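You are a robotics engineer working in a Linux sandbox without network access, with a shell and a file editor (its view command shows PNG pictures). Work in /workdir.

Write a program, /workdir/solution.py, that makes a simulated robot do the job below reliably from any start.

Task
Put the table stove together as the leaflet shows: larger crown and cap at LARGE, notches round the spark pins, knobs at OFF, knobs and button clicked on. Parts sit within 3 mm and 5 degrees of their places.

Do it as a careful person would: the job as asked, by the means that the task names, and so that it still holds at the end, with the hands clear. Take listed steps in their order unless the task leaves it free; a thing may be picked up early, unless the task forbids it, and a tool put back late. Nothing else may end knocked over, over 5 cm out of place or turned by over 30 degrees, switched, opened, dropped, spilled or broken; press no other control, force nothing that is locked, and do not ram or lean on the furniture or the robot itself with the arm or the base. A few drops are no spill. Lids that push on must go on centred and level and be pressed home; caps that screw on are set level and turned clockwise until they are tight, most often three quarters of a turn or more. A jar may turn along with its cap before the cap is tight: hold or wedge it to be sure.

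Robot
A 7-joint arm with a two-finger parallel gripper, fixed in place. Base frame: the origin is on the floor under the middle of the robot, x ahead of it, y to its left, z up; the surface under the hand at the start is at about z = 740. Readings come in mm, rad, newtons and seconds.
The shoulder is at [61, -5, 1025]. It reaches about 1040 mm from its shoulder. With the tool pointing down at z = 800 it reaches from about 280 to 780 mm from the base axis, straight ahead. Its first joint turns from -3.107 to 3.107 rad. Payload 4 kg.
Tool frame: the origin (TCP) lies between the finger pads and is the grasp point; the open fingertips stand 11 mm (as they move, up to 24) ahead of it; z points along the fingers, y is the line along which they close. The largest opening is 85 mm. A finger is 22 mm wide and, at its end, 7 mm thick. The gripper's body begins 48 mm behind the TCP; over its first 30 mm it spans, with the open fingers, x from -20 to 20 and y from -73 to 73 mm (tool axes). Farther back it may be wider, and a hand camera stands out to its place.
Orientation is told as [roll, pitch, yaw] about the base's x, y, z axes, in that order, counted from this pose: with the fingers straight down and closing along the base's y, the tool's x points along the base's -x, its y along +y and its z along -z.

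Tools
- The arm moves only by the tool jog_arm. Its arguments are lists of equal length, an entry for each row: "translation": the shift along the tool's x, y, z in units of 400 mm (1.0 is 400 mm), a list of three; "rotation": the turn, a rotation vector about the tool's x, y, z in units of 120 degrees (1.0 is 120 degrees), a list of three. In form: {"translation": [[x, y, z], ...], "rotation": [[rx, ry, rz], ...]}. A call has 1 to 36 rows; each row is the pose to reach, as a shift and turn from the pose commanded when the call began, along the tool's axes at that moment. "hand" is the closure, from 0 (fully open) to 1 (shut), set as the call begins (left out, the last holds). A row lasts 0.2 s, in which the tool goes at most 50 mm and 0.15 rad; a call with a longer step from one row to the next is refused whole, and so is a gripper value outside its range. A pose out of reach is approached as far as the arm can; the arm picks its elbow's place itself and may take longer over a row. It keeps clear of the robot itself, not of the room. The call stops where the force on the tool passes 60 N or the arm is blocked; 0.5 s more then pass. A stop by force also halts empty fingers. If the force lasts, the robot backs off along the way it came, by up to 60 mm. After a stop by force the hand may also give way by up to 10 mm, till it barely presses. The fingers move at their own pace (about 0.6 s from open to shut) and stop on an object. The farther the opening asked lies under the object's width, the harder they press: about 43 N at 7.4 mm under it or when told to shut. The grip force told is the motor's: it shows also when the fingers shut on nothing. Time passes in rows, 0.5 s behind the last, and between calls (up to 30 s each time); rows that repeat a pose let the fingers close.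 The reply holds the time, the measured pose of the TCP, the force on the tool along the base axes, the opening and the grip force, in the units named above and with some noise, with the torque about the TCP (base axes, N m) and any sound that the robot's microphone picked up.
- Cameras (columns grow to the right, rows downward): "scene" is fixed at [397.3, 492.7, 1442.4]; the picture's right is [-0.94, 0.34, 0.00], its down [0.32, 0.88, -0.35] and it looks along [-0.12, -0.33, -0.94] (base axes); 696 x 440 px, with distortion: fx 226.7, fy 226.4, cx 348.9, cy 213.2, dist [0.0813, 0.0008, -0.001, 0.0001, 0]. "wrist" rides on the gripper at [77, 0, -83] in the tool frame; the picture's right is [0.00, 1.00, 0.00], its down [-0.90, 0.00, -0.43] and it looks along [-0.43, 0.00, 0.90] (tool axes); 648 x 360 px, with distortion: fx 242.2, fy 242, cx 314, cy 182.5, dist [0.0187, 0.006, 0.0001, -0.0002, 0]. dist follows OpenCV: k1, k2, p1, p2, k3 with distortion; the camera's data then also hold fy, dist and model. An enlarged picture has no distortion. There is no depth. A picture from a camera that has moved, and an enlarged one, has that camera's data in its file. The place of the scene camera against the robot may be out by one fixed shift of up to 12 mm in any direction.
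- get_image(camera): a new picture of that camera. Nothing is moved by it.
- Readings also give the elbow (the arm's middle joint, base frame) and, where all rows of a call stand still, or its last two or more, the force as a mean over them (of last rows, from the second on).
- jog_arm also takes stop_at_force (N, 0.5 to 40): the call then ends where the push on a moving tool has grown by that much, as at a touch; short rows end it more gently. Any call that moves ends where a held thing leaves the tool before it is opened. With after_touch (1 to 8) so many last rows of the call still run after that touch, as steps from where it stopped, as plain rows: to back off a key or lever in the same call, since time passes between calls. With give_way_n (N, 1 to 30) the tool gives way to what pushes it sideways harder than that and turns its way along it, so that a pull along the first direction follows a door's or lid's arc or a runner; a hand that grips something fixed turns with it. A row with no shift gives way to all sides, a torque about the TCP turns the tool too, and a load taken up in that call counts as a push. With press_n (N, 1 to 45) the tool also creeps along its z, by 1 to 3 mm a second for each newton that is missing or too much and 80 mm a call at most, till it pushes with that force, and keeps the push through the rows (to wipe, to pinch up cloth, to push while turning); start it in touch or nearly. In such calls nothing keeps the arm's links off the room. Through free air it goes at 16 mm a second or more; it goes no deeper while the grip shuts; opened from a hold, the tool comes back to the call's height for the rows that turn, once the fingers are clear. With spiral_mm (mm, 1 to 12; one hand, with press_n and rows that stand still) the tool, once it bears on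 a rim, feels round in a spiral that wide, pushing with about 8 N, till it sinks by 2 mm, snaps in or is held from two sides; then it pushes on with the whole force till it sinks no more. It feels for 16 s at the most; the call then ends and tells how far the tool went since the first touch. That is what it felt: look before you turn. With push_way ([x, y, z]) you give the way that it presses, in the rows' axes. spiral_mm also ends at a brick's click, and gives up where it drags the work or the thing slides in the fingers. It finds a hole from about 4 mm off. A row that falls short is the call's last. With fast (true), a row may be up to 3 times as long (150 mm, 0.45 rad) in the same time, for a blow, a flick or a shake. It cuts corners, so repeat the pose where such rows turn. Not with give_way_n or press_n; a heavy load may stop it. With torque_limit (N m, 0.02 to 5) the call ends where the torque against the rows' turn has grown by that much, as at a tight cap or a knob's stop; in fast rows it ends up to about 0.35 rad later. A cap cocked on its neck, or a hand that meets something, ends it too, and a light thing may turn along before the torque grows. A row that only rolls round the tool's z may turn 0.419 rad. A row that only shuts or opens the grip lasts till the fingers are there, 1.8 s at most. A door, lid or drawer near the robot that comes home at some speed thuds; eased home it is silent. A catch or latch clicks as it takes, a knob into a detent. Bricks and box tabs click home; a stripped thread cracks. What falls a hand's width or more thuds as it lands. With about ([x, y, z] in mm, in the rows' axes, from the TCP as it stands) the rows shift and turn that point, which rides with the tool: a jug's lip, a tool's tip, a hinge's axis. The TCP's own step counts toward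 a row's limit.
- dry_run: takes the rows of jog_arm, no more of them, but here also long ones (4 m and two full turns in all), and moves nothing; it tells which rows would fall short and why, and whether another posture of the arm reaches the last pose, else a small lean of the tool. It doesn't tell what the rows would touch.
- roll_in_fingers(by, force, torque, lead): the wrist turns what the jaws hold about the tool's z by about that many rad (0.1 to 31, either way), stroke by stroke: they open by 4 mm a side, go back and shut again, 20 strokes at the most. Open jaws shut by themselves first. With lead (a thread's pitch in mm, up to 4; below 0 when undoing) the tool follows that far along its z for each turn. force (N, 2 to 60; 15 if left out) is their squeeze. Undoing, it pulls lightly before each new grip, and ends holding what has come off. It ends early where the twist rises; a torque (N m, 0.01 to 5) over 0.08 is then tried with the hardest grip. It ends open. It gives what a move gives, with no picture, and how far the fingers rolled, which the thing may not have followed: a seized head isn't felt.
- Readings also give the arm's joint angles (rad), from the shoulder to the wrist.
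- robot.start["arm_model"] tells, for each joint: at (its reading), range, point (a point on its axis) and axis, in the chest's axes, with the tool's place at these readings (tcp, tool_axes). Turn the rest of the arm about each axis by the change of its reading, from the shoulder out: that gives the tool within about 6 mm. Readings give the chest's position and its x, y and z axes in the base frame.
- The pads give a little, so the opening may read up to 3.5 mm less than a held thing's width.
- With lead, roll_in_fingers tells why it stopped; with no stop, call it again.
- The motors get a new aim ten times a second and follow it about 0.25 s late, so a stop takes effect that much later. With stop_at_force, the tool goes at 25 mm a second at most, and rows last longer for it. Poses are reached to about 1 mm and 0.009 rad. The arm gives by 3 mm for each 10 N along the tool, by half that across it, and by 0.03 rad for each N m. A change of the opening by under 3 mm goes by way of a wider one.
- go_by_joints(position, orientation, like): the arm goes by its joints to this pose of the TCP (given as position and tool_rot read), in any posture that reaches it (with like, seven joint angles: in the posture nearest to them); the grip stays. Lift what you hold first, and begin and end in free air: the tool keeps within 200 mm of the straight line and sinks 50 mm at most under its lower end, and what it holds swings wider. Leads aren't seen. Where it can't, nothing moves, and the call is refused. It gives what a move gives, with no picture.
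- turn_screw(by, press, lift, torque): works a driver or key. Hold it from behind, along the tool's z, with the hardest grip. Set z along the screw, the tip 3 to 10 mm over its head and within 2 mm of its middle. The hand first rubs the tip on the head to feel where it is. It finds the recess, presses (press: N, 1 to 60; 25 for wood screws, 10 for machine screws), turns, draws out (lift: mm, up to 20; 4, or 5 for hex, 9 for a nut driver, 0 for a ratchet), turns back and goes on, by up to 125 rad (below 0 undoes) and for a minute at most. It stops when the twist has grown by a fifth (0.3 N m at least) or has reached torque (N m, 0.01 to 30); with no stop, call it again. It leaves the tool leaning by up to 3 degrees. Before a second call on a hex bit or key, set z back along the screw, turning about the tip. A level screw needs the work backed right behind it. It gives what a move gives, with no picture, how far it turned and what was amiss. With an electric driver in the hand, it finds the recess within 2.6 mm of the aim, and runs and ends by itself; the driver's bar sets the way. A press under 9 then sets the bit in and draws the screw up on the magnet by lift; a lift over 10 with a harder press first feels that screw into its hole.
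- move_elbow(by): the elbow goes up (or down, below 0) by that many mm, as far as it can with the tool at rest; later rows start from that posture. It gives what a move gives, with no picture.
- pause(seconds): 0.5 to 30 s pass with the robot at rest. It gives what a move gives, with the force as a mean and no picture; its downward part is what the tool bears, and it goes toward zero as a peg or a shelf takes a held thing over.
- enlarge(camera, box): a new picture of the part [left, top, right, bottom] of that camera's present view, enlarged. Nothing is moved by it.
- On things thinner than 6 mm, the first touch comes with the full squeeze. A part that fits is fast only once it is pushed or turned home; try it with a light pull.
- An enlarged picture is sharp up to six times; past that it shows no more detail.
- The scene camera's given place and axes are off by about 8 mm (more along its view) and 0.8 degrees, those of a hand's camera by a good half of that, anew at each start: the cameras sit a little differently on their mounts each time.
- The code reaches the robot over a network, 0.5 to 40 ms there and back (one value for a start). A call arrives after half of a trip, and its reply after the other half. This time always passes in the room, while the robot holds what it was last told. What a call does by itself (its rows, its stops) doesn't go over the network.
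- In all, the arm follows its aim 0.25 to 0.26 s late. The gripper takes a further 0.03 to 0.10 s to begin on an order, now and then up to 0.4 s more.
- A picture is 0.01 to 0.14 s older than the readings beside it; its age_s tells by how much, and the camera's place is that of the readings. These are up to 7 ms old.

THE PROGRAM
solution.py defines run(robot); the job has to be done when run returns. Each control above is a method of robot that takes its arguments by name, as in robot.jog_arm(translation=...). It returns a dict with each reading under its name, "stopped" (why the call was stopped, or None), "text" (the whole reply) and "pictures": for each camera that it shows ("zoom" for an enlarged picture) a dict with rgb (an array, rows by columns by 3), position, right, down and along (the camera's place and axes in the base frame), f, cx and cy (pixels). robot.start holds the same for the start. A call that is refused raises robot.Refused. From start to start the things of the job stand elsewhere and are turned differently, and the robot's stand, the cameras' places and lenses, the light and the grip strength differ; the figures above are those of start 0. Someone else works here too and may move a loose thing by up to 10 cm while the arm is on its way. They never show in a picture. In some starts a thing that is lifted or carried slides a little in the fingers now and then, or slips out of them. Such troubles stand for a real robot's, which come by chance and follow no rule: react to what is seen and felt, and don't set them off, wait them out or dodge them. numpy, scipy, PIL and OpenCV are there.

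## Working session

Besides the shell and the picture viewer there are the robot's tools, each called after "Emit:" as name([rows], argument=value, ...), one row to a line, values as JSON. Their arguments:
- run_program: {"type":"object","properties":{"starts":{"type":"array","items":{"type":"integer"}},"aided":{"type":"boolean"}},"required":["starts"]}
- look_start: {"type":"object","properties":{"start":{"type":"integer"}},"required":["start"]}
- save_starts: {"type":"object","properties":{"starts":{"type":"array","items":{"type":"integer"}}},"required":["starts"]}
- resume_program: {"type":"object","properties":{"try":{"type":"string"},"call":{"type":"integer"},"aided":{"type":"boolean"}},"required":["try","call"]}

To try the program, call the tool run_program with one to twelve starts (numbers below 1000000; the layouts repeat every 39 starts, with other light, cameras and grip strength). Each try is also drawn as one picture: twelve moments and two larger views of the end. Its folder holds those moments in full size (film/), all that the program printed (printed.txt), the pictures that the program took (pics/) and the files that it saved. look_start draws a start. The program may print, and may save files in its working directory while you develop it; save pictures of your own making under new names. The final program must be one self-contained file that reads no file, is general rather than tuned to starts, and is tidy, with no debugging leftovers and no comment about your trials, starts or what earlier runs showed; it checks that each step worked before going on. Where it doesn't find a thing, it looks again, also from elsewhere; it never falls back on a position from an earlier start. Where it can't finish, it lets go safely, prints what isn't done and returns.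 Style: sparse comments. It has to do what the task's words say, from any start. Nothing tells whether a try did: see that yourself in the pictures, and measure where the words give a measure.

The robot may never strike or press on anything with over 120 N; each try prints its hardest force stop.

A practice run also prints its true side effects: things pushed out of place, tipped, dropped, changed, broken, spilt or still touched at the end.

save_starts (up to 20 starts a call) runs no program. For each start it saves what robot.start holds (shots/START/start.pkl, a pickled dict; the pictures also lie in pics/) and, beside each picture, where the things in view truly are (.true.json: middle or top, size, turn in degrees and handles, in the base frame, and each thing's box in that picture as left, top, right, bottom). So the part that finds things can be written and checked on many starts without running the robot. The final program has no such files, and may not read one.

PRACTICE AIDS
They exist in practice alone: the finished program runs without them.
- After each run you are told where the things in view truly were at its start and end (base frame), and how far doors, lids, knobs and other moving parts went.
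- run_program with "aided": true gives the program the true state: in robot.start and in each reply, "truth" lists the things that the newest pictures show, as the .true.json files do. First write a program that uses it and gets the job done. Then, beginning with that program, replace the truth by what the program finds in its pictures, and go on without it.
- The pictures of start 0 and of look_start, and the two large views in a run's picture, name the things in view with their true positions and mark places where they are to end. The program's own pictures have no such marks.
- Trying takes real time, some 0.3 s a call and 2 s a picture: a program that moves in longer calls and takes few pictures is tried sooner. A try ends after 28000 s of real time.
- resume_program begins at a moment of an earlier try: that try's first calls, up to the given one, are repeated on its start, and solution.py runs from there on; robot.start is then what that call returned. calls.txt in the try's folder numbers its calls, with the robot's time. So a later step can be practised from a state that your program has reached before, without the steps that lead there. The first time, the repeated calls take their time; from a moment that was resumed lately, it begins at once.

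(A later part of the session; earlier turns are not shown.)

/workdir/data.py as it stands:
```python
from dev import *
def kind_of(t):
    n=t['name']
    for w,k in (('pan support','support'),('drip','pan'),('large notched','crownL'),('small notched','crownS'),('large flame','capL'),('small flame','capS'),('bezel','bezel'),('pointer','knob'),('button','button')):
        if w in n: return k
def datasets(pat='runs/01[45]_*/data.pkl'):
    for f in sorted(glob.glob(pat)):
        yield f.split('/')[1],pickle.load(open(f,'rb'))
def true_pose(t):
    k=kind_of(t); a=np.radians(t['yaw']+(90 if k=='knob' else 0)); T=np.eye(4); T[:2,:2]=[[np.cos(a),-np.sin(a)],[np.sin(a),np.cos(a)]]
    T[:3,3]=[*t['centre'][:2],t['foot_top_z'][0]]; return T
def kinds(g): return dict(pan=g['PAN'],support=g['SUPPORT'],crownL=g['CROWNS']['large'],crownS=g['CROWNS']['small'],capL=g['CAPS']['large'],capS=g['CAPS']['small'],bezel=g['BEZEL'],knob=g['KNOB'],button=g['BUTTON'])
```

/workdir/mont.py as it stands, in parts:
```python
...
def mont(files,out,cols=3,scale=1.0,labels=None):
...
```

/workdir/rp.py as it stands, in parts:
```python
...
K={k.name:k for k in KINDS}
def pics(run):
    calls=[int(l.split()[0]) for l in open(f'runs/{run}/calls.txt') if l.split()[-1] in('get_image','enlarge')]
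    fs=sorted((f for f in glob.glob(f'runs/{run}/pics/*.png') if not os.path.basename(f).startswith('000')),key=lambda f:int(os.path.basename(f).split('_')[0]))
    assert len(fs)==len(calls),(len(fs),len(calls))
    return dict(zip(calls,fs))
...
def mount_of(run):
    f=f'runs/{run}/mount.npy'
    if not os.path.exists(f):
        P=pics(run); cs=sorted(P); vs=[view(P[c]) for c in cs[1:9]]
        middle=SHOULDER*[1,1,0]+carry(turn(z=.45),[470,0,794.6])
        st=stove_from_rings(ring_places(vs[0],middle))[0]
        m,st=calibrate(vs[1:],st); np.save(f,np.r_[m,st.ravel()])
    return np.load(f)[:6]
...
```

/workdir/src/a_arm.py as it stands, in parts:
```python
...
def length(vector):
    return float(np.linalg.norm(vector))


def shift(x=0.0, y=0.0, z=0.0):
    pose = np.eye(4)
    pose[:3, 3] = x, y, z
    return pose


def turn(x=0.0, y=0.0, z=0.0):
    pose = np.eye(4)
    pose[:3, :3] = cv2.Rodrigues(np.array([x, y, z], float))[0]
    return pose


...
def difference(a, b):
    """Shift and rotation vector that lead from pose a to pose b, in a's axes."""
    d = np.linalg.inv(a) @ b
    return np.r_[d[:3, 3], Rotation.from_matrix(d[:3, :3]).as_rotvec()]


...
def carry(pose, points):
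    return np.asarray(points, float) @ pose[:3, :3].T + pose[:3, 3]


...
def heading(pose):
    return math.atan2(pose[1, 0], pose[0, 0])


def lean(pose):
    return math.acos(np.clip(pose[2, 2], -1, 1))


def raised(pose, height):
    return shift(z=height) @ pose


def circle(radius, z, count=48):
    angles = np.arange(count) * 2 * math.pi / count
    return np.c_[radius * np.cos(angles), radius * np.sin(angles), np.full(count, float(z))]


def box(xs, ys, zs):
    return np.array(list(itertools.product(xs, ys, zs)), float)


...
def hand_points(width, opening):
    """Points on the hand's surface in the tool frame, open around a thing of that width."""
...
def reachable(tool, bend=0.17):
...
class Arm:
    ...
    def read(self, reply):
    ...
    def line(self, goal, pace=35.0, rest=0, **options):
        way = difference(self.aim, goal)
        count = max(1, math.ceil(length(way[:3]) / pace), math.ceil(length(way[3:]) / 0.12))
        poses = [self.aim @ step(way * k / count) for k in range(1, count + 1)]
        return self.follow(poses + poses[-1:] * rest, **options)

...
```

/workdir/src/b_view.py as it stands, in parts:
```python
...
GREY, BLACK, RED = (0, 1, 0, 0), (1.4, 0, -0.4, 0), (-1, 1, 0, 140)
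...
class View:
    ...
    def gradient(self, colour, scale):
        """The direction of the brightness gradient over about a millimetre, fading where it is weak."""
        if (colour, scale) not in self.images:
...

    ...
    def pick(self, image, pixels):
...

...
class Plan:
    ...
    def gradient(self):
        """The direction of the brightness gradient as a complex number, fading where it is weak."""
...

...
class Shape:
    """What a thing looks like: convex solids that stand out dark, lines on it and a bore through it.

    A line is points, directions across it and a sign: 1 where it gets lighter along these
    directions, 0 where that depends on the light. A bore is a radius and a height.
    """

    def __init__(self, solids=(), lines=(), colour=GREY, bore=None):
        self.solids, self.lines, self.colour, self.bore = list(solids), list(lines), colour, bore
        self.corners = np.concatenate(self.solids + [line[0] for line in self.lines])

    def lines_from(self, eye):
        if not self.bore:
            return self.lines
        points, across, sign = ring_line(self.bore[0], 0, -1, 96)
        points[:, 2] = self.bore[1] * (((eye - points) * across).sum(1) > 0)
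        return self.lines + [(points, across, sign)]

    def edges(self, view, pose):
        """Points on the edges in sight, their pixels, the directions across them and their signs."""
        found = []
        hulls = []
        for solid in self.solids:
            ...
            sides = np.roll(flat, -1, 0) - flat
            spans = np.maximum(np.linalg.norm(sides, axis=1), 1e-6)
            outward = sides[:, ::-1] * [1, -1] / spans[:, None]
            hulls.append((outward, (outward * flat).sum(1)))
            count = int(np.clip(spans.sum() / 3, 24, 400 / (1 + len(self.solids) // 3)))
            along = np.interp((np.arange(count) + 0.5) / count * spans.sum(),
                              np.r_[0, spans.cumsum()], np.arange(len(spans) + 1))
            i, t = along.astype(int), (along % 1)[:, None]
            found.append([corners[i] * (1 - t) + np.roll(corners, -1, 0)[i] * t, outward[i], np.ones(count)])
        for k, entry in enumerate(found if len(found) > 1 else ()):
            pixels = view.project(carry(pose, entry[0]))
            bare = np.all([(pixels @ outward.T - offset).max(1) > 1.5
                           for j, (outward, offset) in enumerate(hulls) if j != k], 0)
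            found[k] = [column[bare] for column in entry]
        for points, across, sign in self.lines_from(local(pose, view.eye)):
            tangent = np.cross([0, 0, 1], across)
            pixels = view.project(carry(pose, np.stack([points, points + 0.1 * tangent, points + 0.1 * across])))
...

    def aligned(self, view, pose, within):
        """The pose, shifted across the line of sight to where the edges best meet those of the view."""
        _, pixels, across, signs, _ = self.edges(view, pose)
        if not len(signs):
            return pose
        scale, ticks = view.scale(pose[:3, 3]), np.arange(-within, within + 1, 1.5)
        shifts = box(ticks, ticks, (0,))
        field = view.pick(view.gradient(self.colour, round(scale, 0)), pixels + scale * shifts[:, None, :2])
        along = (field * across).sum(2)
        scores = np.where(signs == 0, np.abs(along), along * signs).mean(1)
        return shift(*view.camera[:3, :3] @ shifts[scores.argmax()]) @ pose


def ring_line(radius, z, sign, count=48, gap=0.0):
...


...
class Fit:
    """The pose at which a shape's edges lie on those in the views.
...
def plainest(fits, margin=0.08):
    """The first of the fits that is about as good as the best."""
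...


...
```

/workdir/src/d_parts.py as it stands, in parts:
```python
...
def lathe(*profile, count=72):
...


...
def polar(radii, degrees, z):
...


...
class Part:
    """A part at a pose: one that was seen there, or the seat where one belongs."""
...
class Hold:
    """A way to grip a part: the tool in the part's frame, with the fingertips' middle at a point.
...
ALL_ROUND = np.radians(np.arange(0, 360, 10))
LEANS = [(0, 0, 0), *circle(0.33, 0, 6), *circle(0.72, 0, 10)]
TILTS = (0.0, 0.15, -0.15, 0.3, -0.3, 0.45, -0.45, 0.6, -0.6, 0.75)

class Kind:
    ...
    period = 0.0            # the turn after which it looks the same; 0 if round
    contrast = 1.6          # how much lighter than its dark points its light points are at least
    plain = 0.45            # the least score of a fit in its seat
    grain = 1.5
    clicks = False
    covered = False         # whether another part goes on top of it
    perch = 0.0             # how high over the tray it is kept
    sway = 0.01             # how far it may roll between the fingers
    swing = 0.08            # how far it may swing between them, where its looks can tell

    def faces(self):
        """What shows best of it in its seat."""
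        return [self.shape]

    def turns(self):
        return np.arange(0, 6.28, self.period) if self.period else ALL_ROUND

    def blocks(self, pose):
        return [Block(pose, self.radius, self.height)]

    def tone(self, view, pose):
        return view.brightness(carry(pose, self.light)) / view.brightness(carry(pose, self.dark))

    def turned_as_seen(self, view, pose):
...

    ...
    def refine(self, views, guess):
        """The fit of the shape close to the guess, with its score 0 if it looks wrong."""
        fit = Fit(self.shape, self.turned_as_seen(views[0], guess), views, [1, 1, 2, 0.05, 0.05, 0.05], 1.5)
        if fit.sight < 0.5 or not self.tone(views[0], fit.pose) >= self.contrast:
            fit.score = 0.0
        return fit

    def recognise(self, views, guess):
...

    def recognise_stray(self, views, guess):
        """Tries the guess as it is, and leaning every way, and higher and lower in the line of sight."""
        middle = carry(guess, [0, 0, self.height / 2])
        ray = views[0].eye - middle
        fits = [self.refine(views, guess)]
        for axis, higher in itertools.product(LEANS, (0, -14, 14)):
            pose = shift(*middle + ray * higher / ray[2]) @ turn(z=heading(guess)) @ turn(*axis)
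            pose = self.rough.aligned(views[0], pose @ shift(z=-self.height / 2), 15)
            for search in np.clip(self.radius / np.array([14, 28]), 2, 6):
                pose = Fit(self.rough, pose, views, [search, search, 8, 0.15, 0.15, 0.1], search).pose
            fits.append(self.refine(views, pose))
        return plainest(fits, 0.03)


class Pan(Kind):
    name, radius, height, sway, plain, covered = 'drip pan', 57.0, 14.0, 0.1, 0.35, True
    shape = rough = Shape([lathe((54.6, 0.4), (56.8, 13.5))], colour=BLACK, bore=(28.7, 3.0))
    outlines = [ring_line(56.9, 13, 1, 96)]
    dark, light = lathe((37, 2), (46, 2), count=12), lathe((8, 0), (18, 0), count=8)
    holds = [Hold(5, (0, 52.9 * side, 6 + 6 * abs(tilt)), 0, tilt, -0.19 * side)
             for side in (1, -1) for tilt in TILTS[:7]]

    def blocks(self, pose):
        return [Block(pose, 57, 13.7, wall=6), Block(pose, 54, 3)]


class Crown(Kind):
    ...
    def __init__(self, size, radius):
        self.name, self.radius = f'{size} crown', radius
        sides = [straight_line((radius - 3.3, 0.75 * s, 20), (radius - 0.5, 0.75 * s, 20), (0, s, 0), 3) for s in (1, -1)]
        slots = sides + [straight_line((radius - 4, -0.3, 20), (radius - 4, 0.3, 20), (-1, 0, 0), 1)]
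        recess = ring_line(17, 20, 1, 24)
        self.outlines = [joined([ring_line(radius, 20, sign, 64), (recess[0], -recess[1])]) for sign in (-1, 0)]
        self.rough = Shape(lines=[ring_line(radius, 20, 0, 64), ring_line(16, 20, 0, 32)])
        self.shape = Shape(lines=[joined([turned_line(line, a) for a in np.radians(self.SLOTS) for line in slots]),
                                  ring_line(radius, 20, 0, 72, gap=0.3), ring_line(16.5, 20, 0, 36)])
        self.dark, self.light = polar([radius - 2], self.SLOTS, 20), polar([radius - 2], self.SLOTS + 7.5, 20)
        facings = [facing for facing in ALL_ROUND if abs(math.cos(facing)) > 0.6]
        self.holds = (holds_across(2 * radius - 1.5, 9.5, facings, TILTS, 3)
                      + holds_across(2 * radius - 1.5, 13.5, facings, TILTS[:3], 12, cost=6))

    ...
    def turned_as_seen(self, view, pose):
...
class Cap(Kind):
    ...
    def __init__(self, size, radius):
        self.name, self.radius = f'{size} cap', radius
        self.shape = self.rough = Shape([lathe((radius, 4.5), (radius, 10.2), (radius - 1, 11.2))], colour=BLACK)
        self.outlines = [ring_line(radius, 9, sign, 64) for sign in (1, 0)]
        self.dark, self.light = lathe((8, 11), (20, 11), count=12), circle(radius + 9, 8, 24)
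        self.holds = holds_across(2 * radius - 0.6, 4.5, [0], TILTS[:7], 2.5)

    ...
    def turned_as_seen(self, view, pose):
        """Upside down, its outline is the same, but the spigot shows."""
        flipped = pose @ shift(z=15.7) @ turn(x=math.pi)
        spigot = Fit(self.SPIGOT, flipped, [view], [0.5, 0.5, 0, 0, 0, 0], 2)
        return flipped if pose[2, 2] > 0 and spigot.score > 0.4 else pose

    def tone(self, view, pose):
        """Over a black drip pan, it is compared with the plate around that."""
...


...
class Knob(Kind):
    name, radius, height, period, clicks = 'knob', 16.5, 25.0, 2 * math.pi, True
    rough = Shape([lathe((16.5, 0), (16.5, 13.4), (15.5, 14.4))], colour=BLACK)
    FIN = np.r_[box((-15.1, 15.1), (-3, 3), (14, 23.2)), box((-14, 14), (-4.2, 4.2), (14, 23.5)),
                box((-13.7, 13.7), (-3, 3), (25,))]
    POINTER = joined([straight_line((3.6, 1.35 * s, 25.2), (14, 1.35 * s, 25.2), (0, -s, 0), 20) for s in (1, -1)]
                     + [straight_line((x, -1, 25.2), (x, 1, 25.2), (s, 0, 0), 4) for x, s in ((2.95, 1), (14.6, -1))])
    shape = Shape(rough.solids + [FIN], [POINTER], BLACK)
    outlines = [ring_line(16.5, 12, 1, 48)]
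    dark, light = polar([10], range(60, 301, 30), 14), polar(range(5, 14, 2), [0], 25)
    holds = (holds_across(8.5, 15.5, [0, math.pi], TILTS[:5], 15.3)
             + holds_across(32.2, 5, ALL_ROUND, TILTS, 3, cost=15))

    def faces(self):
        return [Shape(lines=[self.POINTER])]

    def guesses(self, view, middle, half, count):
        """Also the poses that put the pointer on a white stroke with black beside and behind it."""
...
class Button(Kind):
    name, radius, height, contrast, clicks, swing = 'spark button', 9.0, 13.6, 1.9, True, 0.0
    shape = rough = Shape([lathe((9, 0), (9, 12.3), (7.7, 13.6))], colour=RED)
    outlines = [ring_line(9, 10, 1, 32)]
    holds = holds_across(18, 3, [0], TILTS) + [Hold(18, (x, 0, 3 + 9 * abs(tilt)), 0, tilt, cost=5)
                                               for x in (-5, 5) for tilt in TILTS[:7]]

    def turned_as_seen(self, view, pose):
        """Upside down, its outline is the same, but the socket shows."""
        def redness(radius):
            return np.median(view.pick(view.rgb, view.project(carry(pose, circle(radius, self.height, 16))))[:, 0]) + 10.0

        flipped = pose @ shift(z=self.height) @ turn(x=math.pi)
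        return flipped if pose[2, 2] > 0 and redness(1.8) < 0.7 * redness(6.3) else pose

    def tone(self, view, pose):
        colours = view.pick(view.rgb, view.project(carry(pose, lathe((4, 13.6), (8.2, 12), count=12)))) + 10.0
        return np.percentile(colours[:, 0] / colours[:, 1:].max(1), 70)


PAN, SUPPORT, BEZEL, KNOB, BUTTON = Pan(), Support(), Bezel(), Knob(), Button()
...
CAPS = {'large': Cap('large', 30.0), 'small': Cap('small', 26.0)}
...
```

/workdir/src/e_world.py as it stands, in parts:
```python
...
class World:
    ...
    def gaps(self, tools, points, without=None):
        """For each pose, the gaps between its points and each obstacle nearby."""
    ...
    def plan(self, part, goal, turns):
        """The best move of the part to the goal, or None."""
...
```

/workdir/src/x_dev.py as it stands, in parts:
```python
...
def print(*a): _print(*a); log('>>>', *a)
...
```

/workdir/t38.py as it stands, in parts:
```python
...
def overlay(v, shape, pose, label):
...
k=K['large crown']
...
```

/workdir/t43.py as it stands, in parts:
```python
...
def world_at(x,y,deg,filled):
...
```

```bash
cd /workdir; cat > t45.py <<'E'
from t43 import *
import sys, dev
def tools_of(p,holds): return [(h,p.pose@h.tool) for h in holds]
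def feasible(w,p,holds,spare=7):
    by={}
    for h in holds:
        t=p.pose@h.tool
        if t[2,2]<-0.5 and reachable(t) and reachable(raised(t,50)): by.setdefault(h.width,[]).append(t)
    return any((w.gaps(ts,hand_points(wd,wd+spare),p).min(1)>=0.5).any() for wd,ts in by.items())
def rolled(rolls,tilts,low=5):
    return [Hold(32.2,(0,0,max(low,3+11*abs(math.sin(t)))+18*abs(math.sin(r))),f,t,r) for f in ALL_ROUND for t in tilts for r in rolls]
def fin(rolls,tilts):
    return [Hold(8.5,(0,0,15.3+11*abs(math.sin(t))+12*abs(math.sin(r))),f,t,r) for f in (0,math.pi) for t in tilts for r in rolls]
sets={'now':KNOB.holds,
 'fine':KNOB.holds+rolled([0],np.arange(-0.6,0.95,0.075),9)+fin([0],np.arange(-0.45,0.46,0.075)),
 'roll.2':KNOB.holds+rolled([-.2,.2],TILTS),
 'finroll':KNOB.holds+fin([-.3,-.15,.15,.3],TILTS[:5]),
}
for st in ((415,30,-89),(385,30,-91)):
    w=world_at(*st,10); print(st,list(sets))
    for Y in (-158,-165,-172,-180,-190,-200,-215):
        rows=[]
        for holds in sets.values():
            rng=np.random.default_rng(-Y); row=''
            for X in range(-220,221,20):
                p=Part(KNOB,w.table@shift(X,Y)@turn(z=rng.uniform(0,6.28)))
                row+='.' if feasible(w,p,holds) else '#'
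            rows.append(row)
        print(Y,*rows,flush=True)
E
time python3 t45.py
```

```text
(415, 30, -89) ['now', 'fine', 'roll.2', 'finroll']
-158 #.##.################## #.##.################## .....###############... #.##.###########.#..###
-165 ......#############.... .......###########..... ........#########...... ......#.######.##......
-172 ........#########...... .........##..####...... ...........###......... ..........###..........
-180 .........###.###....... .........###...#....... .............#......... ..............##.......
-190 ....................... ....................... ....................... .......................
-200 ....................... ....................... ....................... .......................
-215 ....................... ....................... ....................... .......................
(385, 30, -91) ['now', 'fine', 'roll.2', 'finroll']
-158 #.##################### #.##.################## .....################.. #.##.###########.##.###
-165 ......##############... .......#############... .......#############... ......#.#########..#...
-172 ........##########..... ........##########..... .........########...... ..........####.##......
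-180 .........########...... .........####..#....... ...........#.##........ ...........#####.......
-190 ...........#####....... ............#.##....... .............#......... ...........####........
-200 ............##......... ............##......... .............#......... .......................
-215 .............#......... .............#......... ....................... .............#.........
real	1m22.972s
user	1m22.612s
sys	0m0.332s
```

```bash
cd /workdir; cat mont.py; python3 - <<'E'
from rp import *
fs=[]
for run,calls in (('027_start85',(314,401,404)),('027_start82',(139,212)),('027_start81',(154,)),('027_start86',(446,450,454)),('029_start120',(261,262,263))):
    P=pics(run)
    for c in calls:
        c=min(P,key=lambda k:abs(k-c)); fs.append(P[c]); print(run,c,P[c])
import subprocess
subprocess.run(['python3','mont.py','v/m1.png','3','0.7']+fs)
E
```

```text
import sys,cv2,numpy as np
def mont(files,out,cols=3,scale=1.0,labels=None):
    ims=[cv2.imread(f) if isinstance(f,str) else f for f in files]
    ims=[cv2.resize(i,None,fx=scale,fy=scale,interpolation=cv2.INTER_CUBIC if scale>1 else cv2.INTER_AREA) for i in ims]
    h=max(i.shape[0] for i in ims); w=max(i.shape[1] for i in ims)
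    rows=(len(ims)+cols-1)//cols
    M=np.zeros((rows*h,cols*w,3),np.uint8)
    for k,i in enumerate(ims):
        if i.ndim==2: i=cv2.cvtColor(i,cv2.COLOR_GRAY2BGR)
        y,x=k//cols*h,k%cols*w
        M[y:y+i.shape[0],x:x+i.shape[1]]=i
        if labels: cv2.putText(M,str(labels[k]),(x+4,y+16),0,0.5,(0,255,255),1)
    cv2.imwrite(out,M)
if __name__=='__main__':
    mont(sys.argv[4:],sys.argv[1],int(sys.argv[2]),float(sys.argv[3]),[f.split('/')[-1][:-4] for f in sys.argv[4:]])
027_start85 314 runs/027_start85/pics/355_zoom.png
027_start85 401 runs/027_start85/pics/447_zoom.png
027_start85 404 runs/027_start85/pics/450_zoom.png
027_start82 139 runs/027_start82/pics/165_zoom.png
027_start82 212 runs/027_start82/pics/246_zoom.png
027_start81 154 runs/027_start81/pics/182_zoom.png
027_start86 444 runs/027_start86/pics/491_zoom.png
027_start86 450 runs/027_start86/pics/498_zoom.png
027_start86 456 runs/027_start86/pics/504_zoom.png
029_start120 261 runs/029_start120/pics/299_zoom.png
029_start120 262 runs/029_start120/pics/301_zoom.png
029_start120 263 runs/029_start120/pics/302_zoom.png
```

View /workdir/v/m1.png

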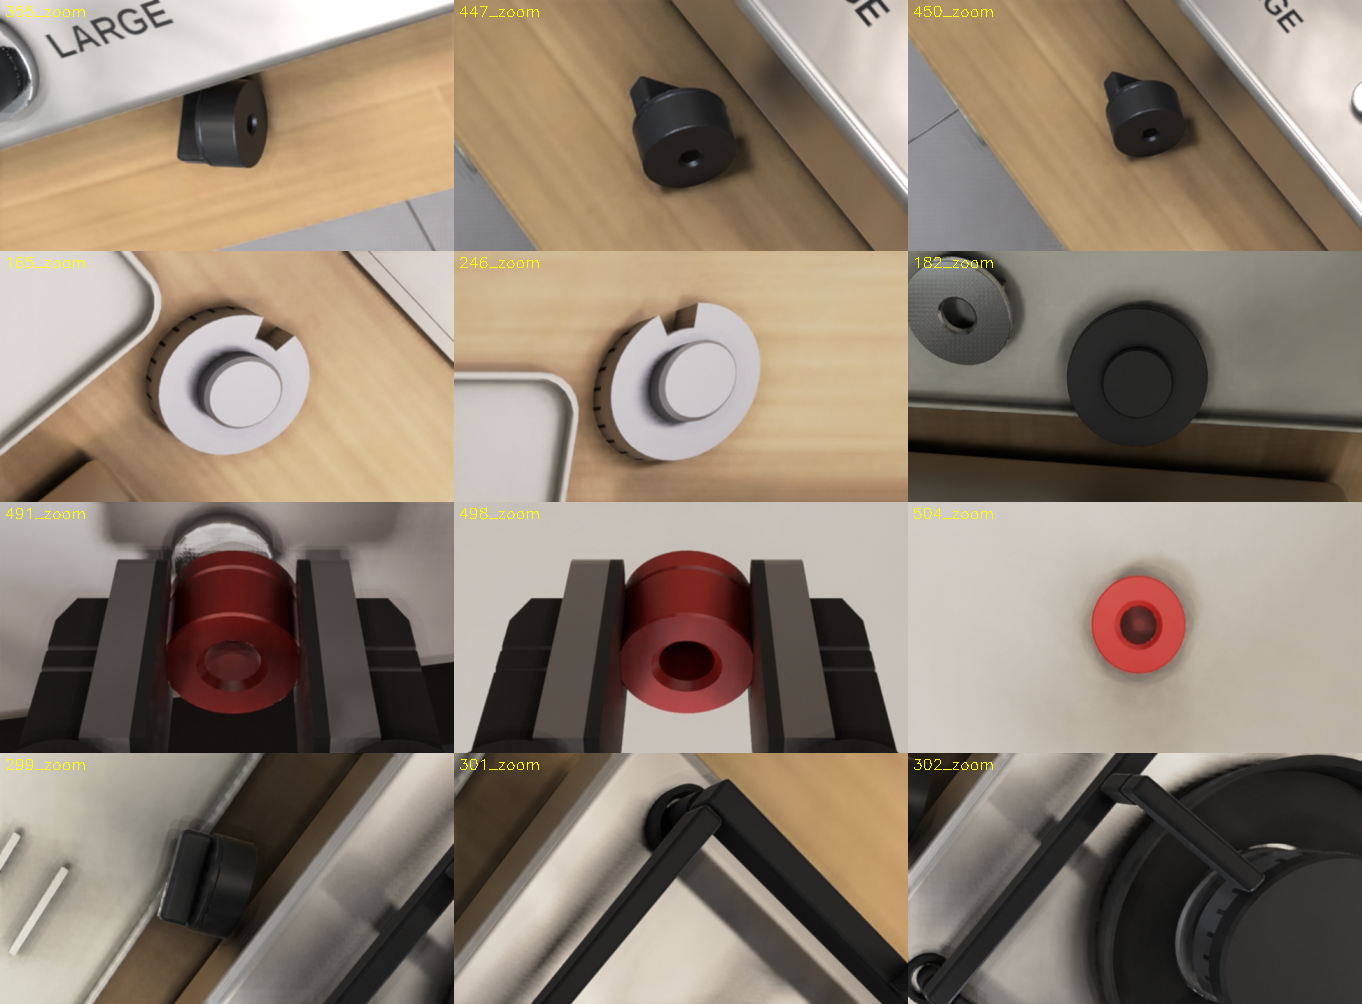

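```bash
cd /workdir; cp -r src old/src_029; cat t39.py; echo ------; cat t41.py; echo -----; cat dev.py; grep -n '>>>' runs/027_start85/log.txt runs/027_start82/log.txt runs/027_start81/log.txt runs/027_start86/log.txt | grep DROP | cut -c1-200
```

```text
from rp import *
import pickle
S=[]
for d in sorted(glob.glob('runs/02[1-7]*')):
    run=os.path.basename(d)
    if not os.path.exists(d+'/log.txt') or 'stray1' not in open(d+'/log.txt').read(): continue
    try: P=pics(run); m=mount_of(run)
    except Exception as e: print(run,'skip',e); continue
    op=85
    for l in open(d+'/log.txt'):
        g=re.match(r'\s+\d+ (jog|go_) .*\] (\d+\.\d+) (\S+)',l)
        if g: op=float(g[2])
        g=re.match(r'(\d+) stray1 (.*) score (\S+) .*\] \[(.*)\] lean (\S+) TRUE d=\[(.*)\] yaw (\S+) tilt (\S+)',l)
        if g and int(g[1]) in P:
            pos=np.array(g[4].split(),float); dd=np.array(g[6].split(),float)
            S.append(dict(run=run,c=int(g[1]),f=P[int(g[1])],kind=g[2],score=float(g[3]),pos=pos,d=dd,tilt=float(g[8]),m=m,op=op,lean=float(g[5])))
pickle.dump(S,open('v/strays.pkl','wb'))
print(len(S))
for s in S:
    if np.linalg.norm(s['d'][:2])<30: print(s['run'],s['c'],s['kind'],s['score'],s['d'],s['tilt'],s['lean'],s['op'])
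------
from rp import *
import pickle,time,sys
A=pickle.load(open('v/strays.pkl','rb'))
S=[s for s in A if np.linalg.norm(s['d'][:2])<8 and s['tilt']<60 and abs(s['d'][2])<20]
S=[s for s in S if s['tilt']>3 and s['c']!=213 or (s['score']>0.6)]
for s in S:
    k=K[s['kind']]; v=view(s['f'],s['op'],s['m'])
    f=k.recognise_stray([v],shift(*s['pos']))
    if abs(f.score-s['score'])>0.05 or abs(np.degrees(lean(f.pose))-s['tilt'])>5: print(s['run'][-2:],s['c'],s['kind'][-8:],s['score'],s['tilt'],f"{f.score:.2f}/{np.degrees(lean(f.pose)):3.0f}",flush=True)
print('false places')
import random; random.seed(0)
F=[s for s in A if np.linalg.norm(s['d'][:2])>45]; random.shuffle(F)
for s in F[:120]:
    k=K[s['kind']]; v=view(s['f'],s['op'],s['m'])
    f=k.recognise_stray([v],shift(*s['pos']))
    if f.score>k.plain: print(s['run'][-2:],s['c'],s['kind'][-8:],s['score'],f"{f.score:.2f}/{np.degrees(lean(f.pose)):3.0f}",flush=True)
-----
import json,pickle,glob,sys,os
def load(*names):
    g=sys._getframe(1).f_globals
    for n in names: exec(compile(open(f'/workdir/src/{n}.py').read(),f'/workdir/src/{n}.py','exec'),g)
import numpy as np, cv2
from mont import mont
np.set_printoptions(precision=2,suppress=True,linewidth=190)
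def picfile(f):
    p=json.load(open(f[:-4]+'.json')); p['rgb']=cv2.imread(f)[...,::-1].copy(); return p
def overlay(v,items=(),scale=1,mask=True,crop=None):
    im=v.rgb[...,::-1].copy()
    if mask:
        e=v.clear!=cv2.erode(v.clear,np.ones((2,2))); im[e]=(255,120,0)
    im=cv2.resize(im,None,fx=scale,fy=scale,interpolation=cv2.INTER_CUBIC)
    for k,(sh,pose,*lab) in enumerate(items):
        col=[(0,255,0),(0,0,255),(255,0,255),(255,255,0),(0,255,255)][k%5]
        px=sh.edges(v,pose)[1]
        for u in px: cv2.circle(im,tuple(((u+.5)*scale*16-8).astype(int).tolist()),9,col,-1,cv2.LINE_AA,4)
        if lab and len(px): cv2.putText(im,str(lab[0]),tuple((px.min(0)*scale).astype(int).tolist()),0,0.45,col,1)
    return im
runs/027_start85/log.txt:148:>>> Trying again: DROP.
runs/027_start85/log.txt:153:>>> DROP small crown from [302. 107.  13.] to [302. 107. -41.] tilt 0 call 124
runs/027_start85/log.txt:381:>>> Trying again: DROP.
runs/027_start85/log.txt:386:>>> DROP knob from [-114. -171.   65.] to [-114. -171.  -43.] tilt 0 call 270
runs/027_start85/log.txt:442:>>> Trying again: DROP.
runs/027_start85/log.txt:456:>>> DROP knob from [ 133. -160.   66.] to [ -74. -166.  -39.] tilt 90 call 323
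runs/027_start82/log.txt:46:>>> Trying again: DROP.
runs/027_start82/log.txt:56:>>> DROP drip pan from [-110.   20.   57.] to [-111.   18.    8.] tilt 0 call 66
runs/027_start82/log.txt:113:>>> Trying again: DROP.
runs/027_start82/log.txt:120:>>> DROP large crown from [-211.  124.   55.] to [-206.  175.  -44.] tilt 180 call 113
runs/027_start81/log.txt:162:>>> Trying again: DROP.
runs/027_start81/log.txt:167:>>> DROP large cap from [-246.   12.   63.] to [-268.   11.  -41.] tilt 171 call 130
runs/027_start86/log.txt:161:>>> Trying again: DROP.
runs/027_start86/log.txt:173:>>> DROP large cap from [-109.   20.   58.] to [-112.   19.   30.] tilt 0 call 139
runs/027_start86/log.txt:314:>>> Trying again: DROP.
runs/027_start86/log.txt:327:>>> DROP knob bezel from [ 128. -100.   68.] to [ 132. -103.    5.] tilt 8 call 246
runs/027_start86/log.txt:409:>>> Trying again: DROP.
runs/027_start86/log.txt:417:>>> DROP knob from [-262. -109.   66.] to [-362. -111.  -39.] tilt 0 call 322
runs/027_start86/log.txt:518:>>> Trying again: DROP.
runs/027_start86/log.txt:528:>>> DROP spark button from [   4. -108.   65.] to [  39. -125.    7.] tilt 180 call 409
```

```bash
cd /workdir; grep -n "hold.tool" old/src_022/*.py old/src_024/*.py old/src_027/*.py src/*.py | cut -c1-220
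```

```text
old/src_022/e_world.py:120:        tools = [pose @ turn(z=angle) @ hold.tool for angle in turns]
old/src_022/g_fit.py:187:        goal = move.target @ np.linalg.inv(move.hold.tool)
old/src_024/e_world.py:140:        tools = [pose @ turn(z=angle) @ hold.tool for angle in turns]
old/src_024/g_fit.py:214:        goal = move.target @ np.linalg.inv(move.hold.tool)
old/src_027/e_world.py:148:        tools = [pose @ turn(z=angle) @ hold.tool for angle in turns]
old/src_027/g_fit.py:219:        goal = self.load.move.target @ np.linalg.inv(self.load.move.hold.tool)
src/e_world.py:148:        tools = [pose @ turn(z=angle) @ hold.tool for angle in turns]
src/g_fit.py:220:        goal = self.load.move.target @ np.linalg.inv(self.load.move.hold.tool)
```

```bash
cd /workdir; cat > t46.py <<'E'
from t43 import *
w=world_at(445,84,-89,4)
for kind,seat in ((CAPS['large'],w.seats[4]),(SUPPORT,w.seats[6]),(PAN,w.seats[0])):
    p=Part(kind,w.trays[0]@shift(0,0,3.7)@turn(z=2.0))
    m=w.plan(p,seat.pose,kind.turns())
    in_tool=np.linalg.inv(m.source)@p.pose
    goal=m.target@np.linalg.inv(m.hold.tool)
    print(kind.name,difference(m.target,goal@np.linalg.inv(in_tool)))
E
python3 t46.py; grep -n "pose" src/e_world.py | sed -n 1,60p | grep -n "part.pose ="; sed -n 150,200p old/src_022/g_fit.py; grep -n "class Load" -A25 old/src_022/g_fit.py
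```

```text
large cap [ 0.    0.    0.    0.    0.   -0.52]
pan support [ 0.  0.  0. -0.  0. -0.]
drip pan [-44.15  20.22   3.89  -0.     0.16  -0.86]
        self.rise(45)

    def is_seated(self, seat, pose):
        """Whether a picture shows the part at this pose in the seat."""
        kind, view = seat.kind, self.eye.picture(seat.corners())
        spin = 0.1 * bool(kind.period)
        level, free = (Fit(kind.shape, pose, [view], [1.5, 1.5, 2 * k, 0.03 * k, 0.03 * k, spin], 3) for k in (0, 1))
        return (free.score > kind.plain and length(level.change[:2]) < 2.6 and abs(level.change[5]) < 0.06
                and abs(free.change[2]) < 2.8 and lean(free.pose) < 0.06)

    def set_aside(self):
        """Puts the load down where there is room."""
        world, load = self.world, self.load
        spot = world.free_spot(Part(load.kind, self.arm.pose @ load.in_tool))
        tool = None if spot is None else world.best_tool(raised(spot, 2), ALL_ROUND, load, load.opening)[1]
        if tool is None:
            tool = self.source
        self.bring(tool @ load.in_tool)
        world.loose.append(Part(load.kind, self.arm.pose @ load.in_tool))
        self.let_go()

    def fill(self, seat):
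        world, kind = self.world, seat.kind
        part = self.scout.locate(seat)
        move = world.plan(part, seat.pose, kind.turns())
        if move is None or move.cost > 45:
            spot = world.free_spot(part)
            relay = None if spot is None else world.plan(part, spot, ALL_ROUND)
            if relay and (move is None or relay.cost + 25 < move.cost):
                self.source = relay.source
                self.pick(part, relay)
                self.set_aside()
                return
        if move is None:
            raise Trouble(f'the {kind.name} is out of reach')
        self.source = move.source
        self.pick(part, move)
        goal = move.target @ np.linalg.inv(move.hold.tool)
        self.arm.sounds.clear()
        for _ in range(3):
            self.bring(goal)
            if self.work_home(goal):
                break
            print('not home', kind.name)
        self.let_go()
        if not self.is_seated(seat, raised(goal, -move.hold.short)):
            print('not seated', kind.name)
        world.filled.append(seat)

    def recover(self):
        if self.holding():
8:class Load:
9-    """A part in the fingers: its pose in the tool frame, and that pose as the camera saw it."""
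10-
11-    def __init__(self, kind, move, in_tool):
12-        self.kind, self.hold, self.opening, self.width = kind, move.hold, move.opening, move.hold.width
13-        self.in_tool, self.seen, self.swell = in_tool, in_tool, None
14-
15-    @property
16-    def tool(self):
17-        return np.linalg.inv(self.in_tool)
18-
19-    def corners(self):
20-        return carry(self.in_tool, self.kind.shape.corners)
21-
22-    def fit(self, view, guess, slack, search):
23-        fit = Fit(self.kind.shape, view.tool @ guess, [view], slack, search, self.swell, self.hold.axes)
24-        fit.in_tool = np.linalg.inv(view.tool) @ fit.pose
25-        return fit
26-
27-    def refit(self, view):
28-        """The part's pose after it may have slid down, turned or swung between the pads."""
29-        spin = 0.05 * bool(self.kind.period)
30-        fits = [self.fit(view, self.seen, [3, 0.3, 3, self.kind.sway, swing, spin], 4) for swing in (0, self.kind.swing)]
31-        if max(fit.score for fit in fits) < 0.5:
32-            fits += [self.fit(view, np.linalg.inv(view.tool) @ raised(view.tool @ self.seen, -drop),
33-                              [4, 0.3, 4, self.kind.sway, 2 * self.kind.swing, spin], 7) for drop in (0, 5, 10)]
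```

```bash
cd /workdir; python3 mont.py v/m1.png 3 0.65 shots/{37,38,12,19,7,17,8,27,22}/pics/000_scene.png
```

```text
(no output)
```

View /workdir/v/m1.png

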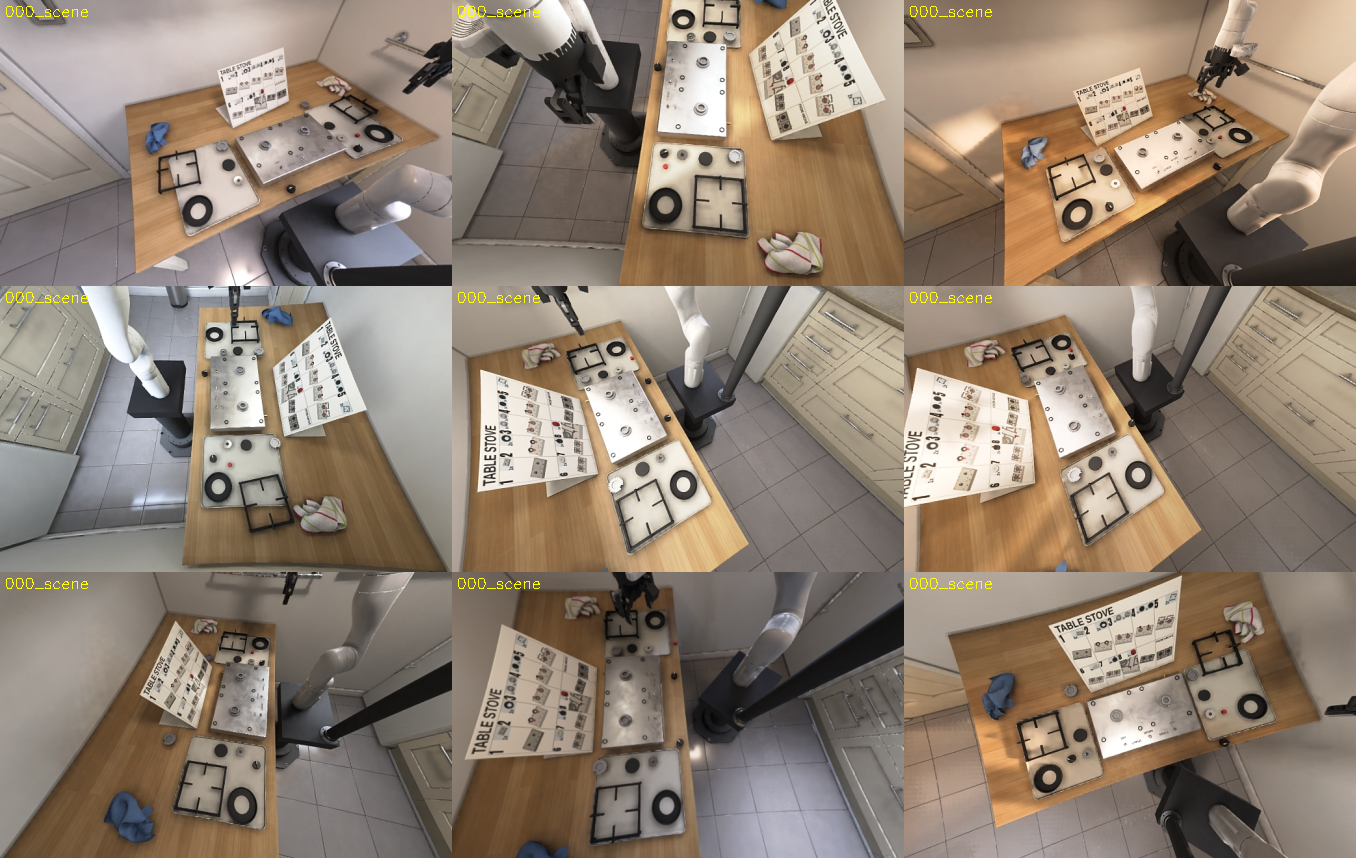

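```bash
cd /workdir; python3 - <<'E'
import re
def sub(f,a,b,n=1):
    s=open(f).read(); assert s.count(a)>=1,(f,a); assert n==0 or s.count(a)==n,(f,a,s.count(a)); open(f,'w').write(s.replace(a,b))
f='src/b_view.py'
sub(f,'''    directions, 0 where that depends on the light. A bore is a radius and a height.
    """

    def __init__(self, solids=(), lines=(), colour=GREY, bore=None):
        self.solids, self.lines, self.colour, self.bore = list(solids), list(lines), colour, bore
        self.corners = np.concatenate(self.solids + [line[0] for line in self.lines])

    def lines_from(self, eye):
        if not self.bore:
            return self.lines
''','''    directions, 0 where that depends on the light. The solids' outlines have such a sign too.
    The lines under it show only from below. A bore is a radius and a height.
    """

    def __init__(self, solids=(), lines=(), colour=GREY, bore=None, under=(), sign=1):
        self.solids, self.lines, self.under = list(solids), list(lines), list(under)
        self.colour, self.bore, self.sign = colour, bore, sign
        self.corners = np.concatenate(self.solids + [line[0] for line in self.lines])

    def lines_from(self, eye):
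        if not self.bore:
            return self.lines + self.under * bool(eye[2] < 0)
''')
sub(f,"outward[i], np.ones(count)])","outward[i], np.full(count, self.sign)])")
sub(f,'''    def aligned(self, view, pose, within):
        """The pose, shifted across the line of sight to where the edges best meet those of the view."""
        _, pixels, across, signs, _ = self.edges(view, pose)
        if not len(signs):
            return pose
        scale, ticks = view.scale(pose[:3, 3]), np.arange(-within, within + 1, 1.5)
        shifts = box(ticks, ticks, (0,))
        field = view.pick(view.gradient(self.colour, round(scale, 0)), pixels + scale * shifts[:, None, :2])
        along = (field * across).sum(2)
        scores = np.where(signs == 0, np.abs(along), along * signs).mean(1)
        return shift(*view.camera[:3, :3] @ shifts[scores.argmax()]) @ pose
''','''    def aligned(self, views, pose):
        """A score, and the pose shifted to where the edges best meet those of the views."""
        score, normal, pull = 0.0, 0.01 * np.eye(3), np.zeros(3)
        for view in views:
            _, pixels, across, signs, _ = self.edges(view, pose)
            if len(signs):
                scale, few = view.scale(pose[:3, 3]), slice(None, None, 1 + len(signs) // 100)
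                field = view.pick(view.gradient(self.colour, round(scale)), pixels[few] + scale * self.SHIFTS[:, None, :2])
                along = (field * across[few]).sum(2)
                scores = np.where(signs[few] == 0, np.abs(along), along * signs[few]).mean(1)
                ray = (pose[:3, 3] - view.eye) / length(pose[:3, 3] - view.eye)
                sideways = np.eye(3) - np.outer(ray, ray)
                score += scores.max()
                normal += sideways
                pull += sideways @ view.camera[:3, :3] @ self.SHIFTS[scores.argmax()]
        return score, shift(*np.linalg.solve(normal, pull)) @ pose
''')
sub(f,'''    The lines under it show only from below. A bore is a radius and a height.
    """
''','''    The lines under it show only from below. A bore is a radius and a height.
    """
    SHIFTS = box(np.arange(-15, 16, 1.5), np.arange(-15, 16, 1.5), (0,))
''')
f='src/d_parts.py'
sub(f,'''LEANS = [(0, 0, 0), *circle(0.33, 0, 6), *circle(0.72, 0, 10)]
''','''TOPPLED = 0.95          # a part that leans more is set upright before it is fitted
LEANS = [turn(*axis) for angle, count in ((0, 1), (0.33, 6), (0.72, 10), (1.2, 16), (1.57, 18), (1.95, 16),
                                          (2.35, 12), (2.75, 6), (math.pi, 1)) for axis in circle(angle, 0, count)]
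''')
sub(f,'''    def corners(self):
        return carry(self.pose, self.kind.shape.corners)
''','''    @property
    def shape(self):
        return self.kind.shape_at(self.pose)

    def corners(self):
        return carry(self.pose, self.shape.corners)
''')
sub(f,'''    swing = 0.08            # how far it may swing between them, where its looks can tell

''','''    swing = 0.08            # how far it may swing between them, where its looks can tell
    toppled = None          # its shape on its side or upside down
    spins = (0.0,)          # the turns about its axis that change that shape

    def shape_at(self, pose):
        return self.toppled if self.toppled and lean(pose) > TOPPLED else self.shape

''')
sub(f,'''        fit = Fit(self.shape, self.turned_as_seen(views[0], guess), views, [1, 1, 2, 0.05, 0.05, 0.05], 1.5)
        if fit.sight < 0.5 or not self.tone(views[0], fit.pose) >= self.contrast:
            fit.score = 0.0
        return fit
''','''        if lean(guess) < TOPPLED:
            guess = self.turned_as_seen(views[0], guess)
        shape = self.shape_at(guess)
        fit = Fit(shape, guess, views, [1, 1, 2, 0.05, 0.05, 0.05], 1.5)
        if fit.sight < 0.5 or shape is self.shape and not self.tone(views[0], fit.pose) >= self.contrast:
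            fit.score = 0.0
        return fit
''')
s=open(f).read()
a=s.index('    def recognise_stray'); b=s.index('class Pan(Kind)')
s=s[:a]+'''    def recognise_stray(self, views, guess):
        """Tries the guess as it is, then the likeliest of the ways in which the part may lean or lie."""
        middle = shift(*carry(guess, [0, 0, self.height / 2]))
        fits = [self.refine(views, guess)]
        leaning = [tilt for tilt in LEANS if lean(tilt) < TOPPLED]
        lying = [tilt @ turn(z=spin) for tilt in LEANS[len(leaning):] for spin in self.spins if self.toppled]
        for shape, tilts in ((self.rough, leaning), (self.toppled, lying)):
            poses = [middle @ turn(z=heading(guess)) @ tilt @ shift(z=-self.height / 2) for tilt in tilts]
            for _, pose in sorted((shape.aligned(views, pose) for pose in poses), key=lambda entry: -entry[0])[:17]:
                for search in np.clip(self.radius / np.array([7, 14, 28]), 2, 6):
                    pose = Fit(shape, pose, views, [search, search, 8, 0.15, 0.15, 0.15], search).pose
                fits.append(self.refine(views, pose))
        return plainest(fits, 0.03)


'''+s[b:]
open(f,'w').write(s)
sub(f,'''        self.dark, self.light = polar([radius - 2], self.SLOTS, 20), polar([radius - 2], self.SLOTS + 7.5, 20)
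''','''        self.toppled = Shape([lathe((radius, 8), (radius, 20)), lathe((radius - 14, 0), (radius - 14, 8))], sign=0,
                             under=[ring_line(radius, 8, 0, 48, gap=0.3), ring_line(radius - 14, 0, 0, 96)])
        self.waist = 2 * radius - 1.5, 14.0
        self.dark, self.light = polar([radius - 2], self.SLOTS, 20), polar([radius - 2], self.SLOTS + 7.5, 20)
''')
sub(f,'''        self.outlines = [ring_line(radius, 9, sign, 64) for sign in (1, 0)]
''','''        self.toppled = Shape(self.shape.solids + [lathe((14, 0), (14, 4.5))], colour=BLACK, under=self.SPIGOT.lines)
        self.waist = 2 * radius - 0.6, 7.8
        self.outlines = [ring_line(radius, 9, sign, 64) for sign in (1, 0)]
''')
sub(f,"return flipped if pose[2, 2] > 0 and spigot.score > 0.4 else pose","return flipped if spigot.score > 0.4 else pose")
sub(f,"return flipped if pose[2, 2] > 0 and redness(1.8)","return flipped if redness(1.8)")
sub(f,'''    shape = Shape(rough.solids + [FIN], [POINTER], BLACK)
''','''    shape = Shape(rough.solids + [FIN], [POINTER], BLACK)
    toppled, spins, waist = Shape(shape.solids, colour=BLACK, under=[ring_line(3.6, 0, 0, 24)]), np.arange(4) * math.pi / 4, (32.2, 7.0)
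''')
sub(f,'''    outlines = [ring_line(9, 10, 1, 32)]
''','''    toppled, waist = Shape(shape.solids, colour=RED, under=[ring_line(3.2, 0, 0, 24)]), (18.0, 6.5)
    outlines = [ring_line(9, 10, 1, 32)]
''')
E
cat > t47.py <<'E'
from rp import *
import time
cases=[('027_start85','knob',(314,),None),('027_start85','knob',(401,),None),('027_start82','large crown',(139,),None),('027_start82','large crown',(212,),None),('027_start81','large cap',(154,),None),('027_start86','spark button',(456,),None),('029_start120','knob',(261,),None)]
ims=[]
for run,name,calls,_ in cases:
    P=pics(run); m=mount_of(run); k=K[name]
    vs=[view(P[c],60,m) for c in calls]
    v=vs[0]; d=v.camera[:3,:3]@np.r_[(v.size/2-v.centre)/v.focal,1]
    z=755; p=v.eye+d*(z-v.eye[2])/d[2]
    t=time.time(); f=k.recognise_stray(vs,shift(*p-[0,0,k.height/2]))
    print(run,name,calls,round(f.score,2),round(np.degrees(lean(f.pose))),carry(f.pose,[0,0,k.height/2]),round(time.time()-t,1),flush=True)
    ims.append(overlay(v,[(k.shape_at(f.pose),f.pose)]))
mont(ims,'v/m1.png',3,0.7)
E
python3 t47.py
```

```text
027_start85 knob (314,) 0.69 91 [305.67 111.9  750.78] 1.5
027_start85 knob (401,) 0.8 91 [308.94 110.32 752.52] 1.6
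027_start82 large crown (139,) 0.68 73 [586.09 287.64 748.94] 1.2
027_start82 large crown (212,) 0.64 73 [586.05 287.36 748.78] 1.2
027_start81 large cap (154,) 0.92 170 [476.39 246.98 755.7 ] 1.3
027_start86 spark button (456,) 0.86 180 [444.4  438.47 751.55] 1.0
029_start120 knob (261,) 0.62 83 [449.7  206.44 748.  ] 1.6
```

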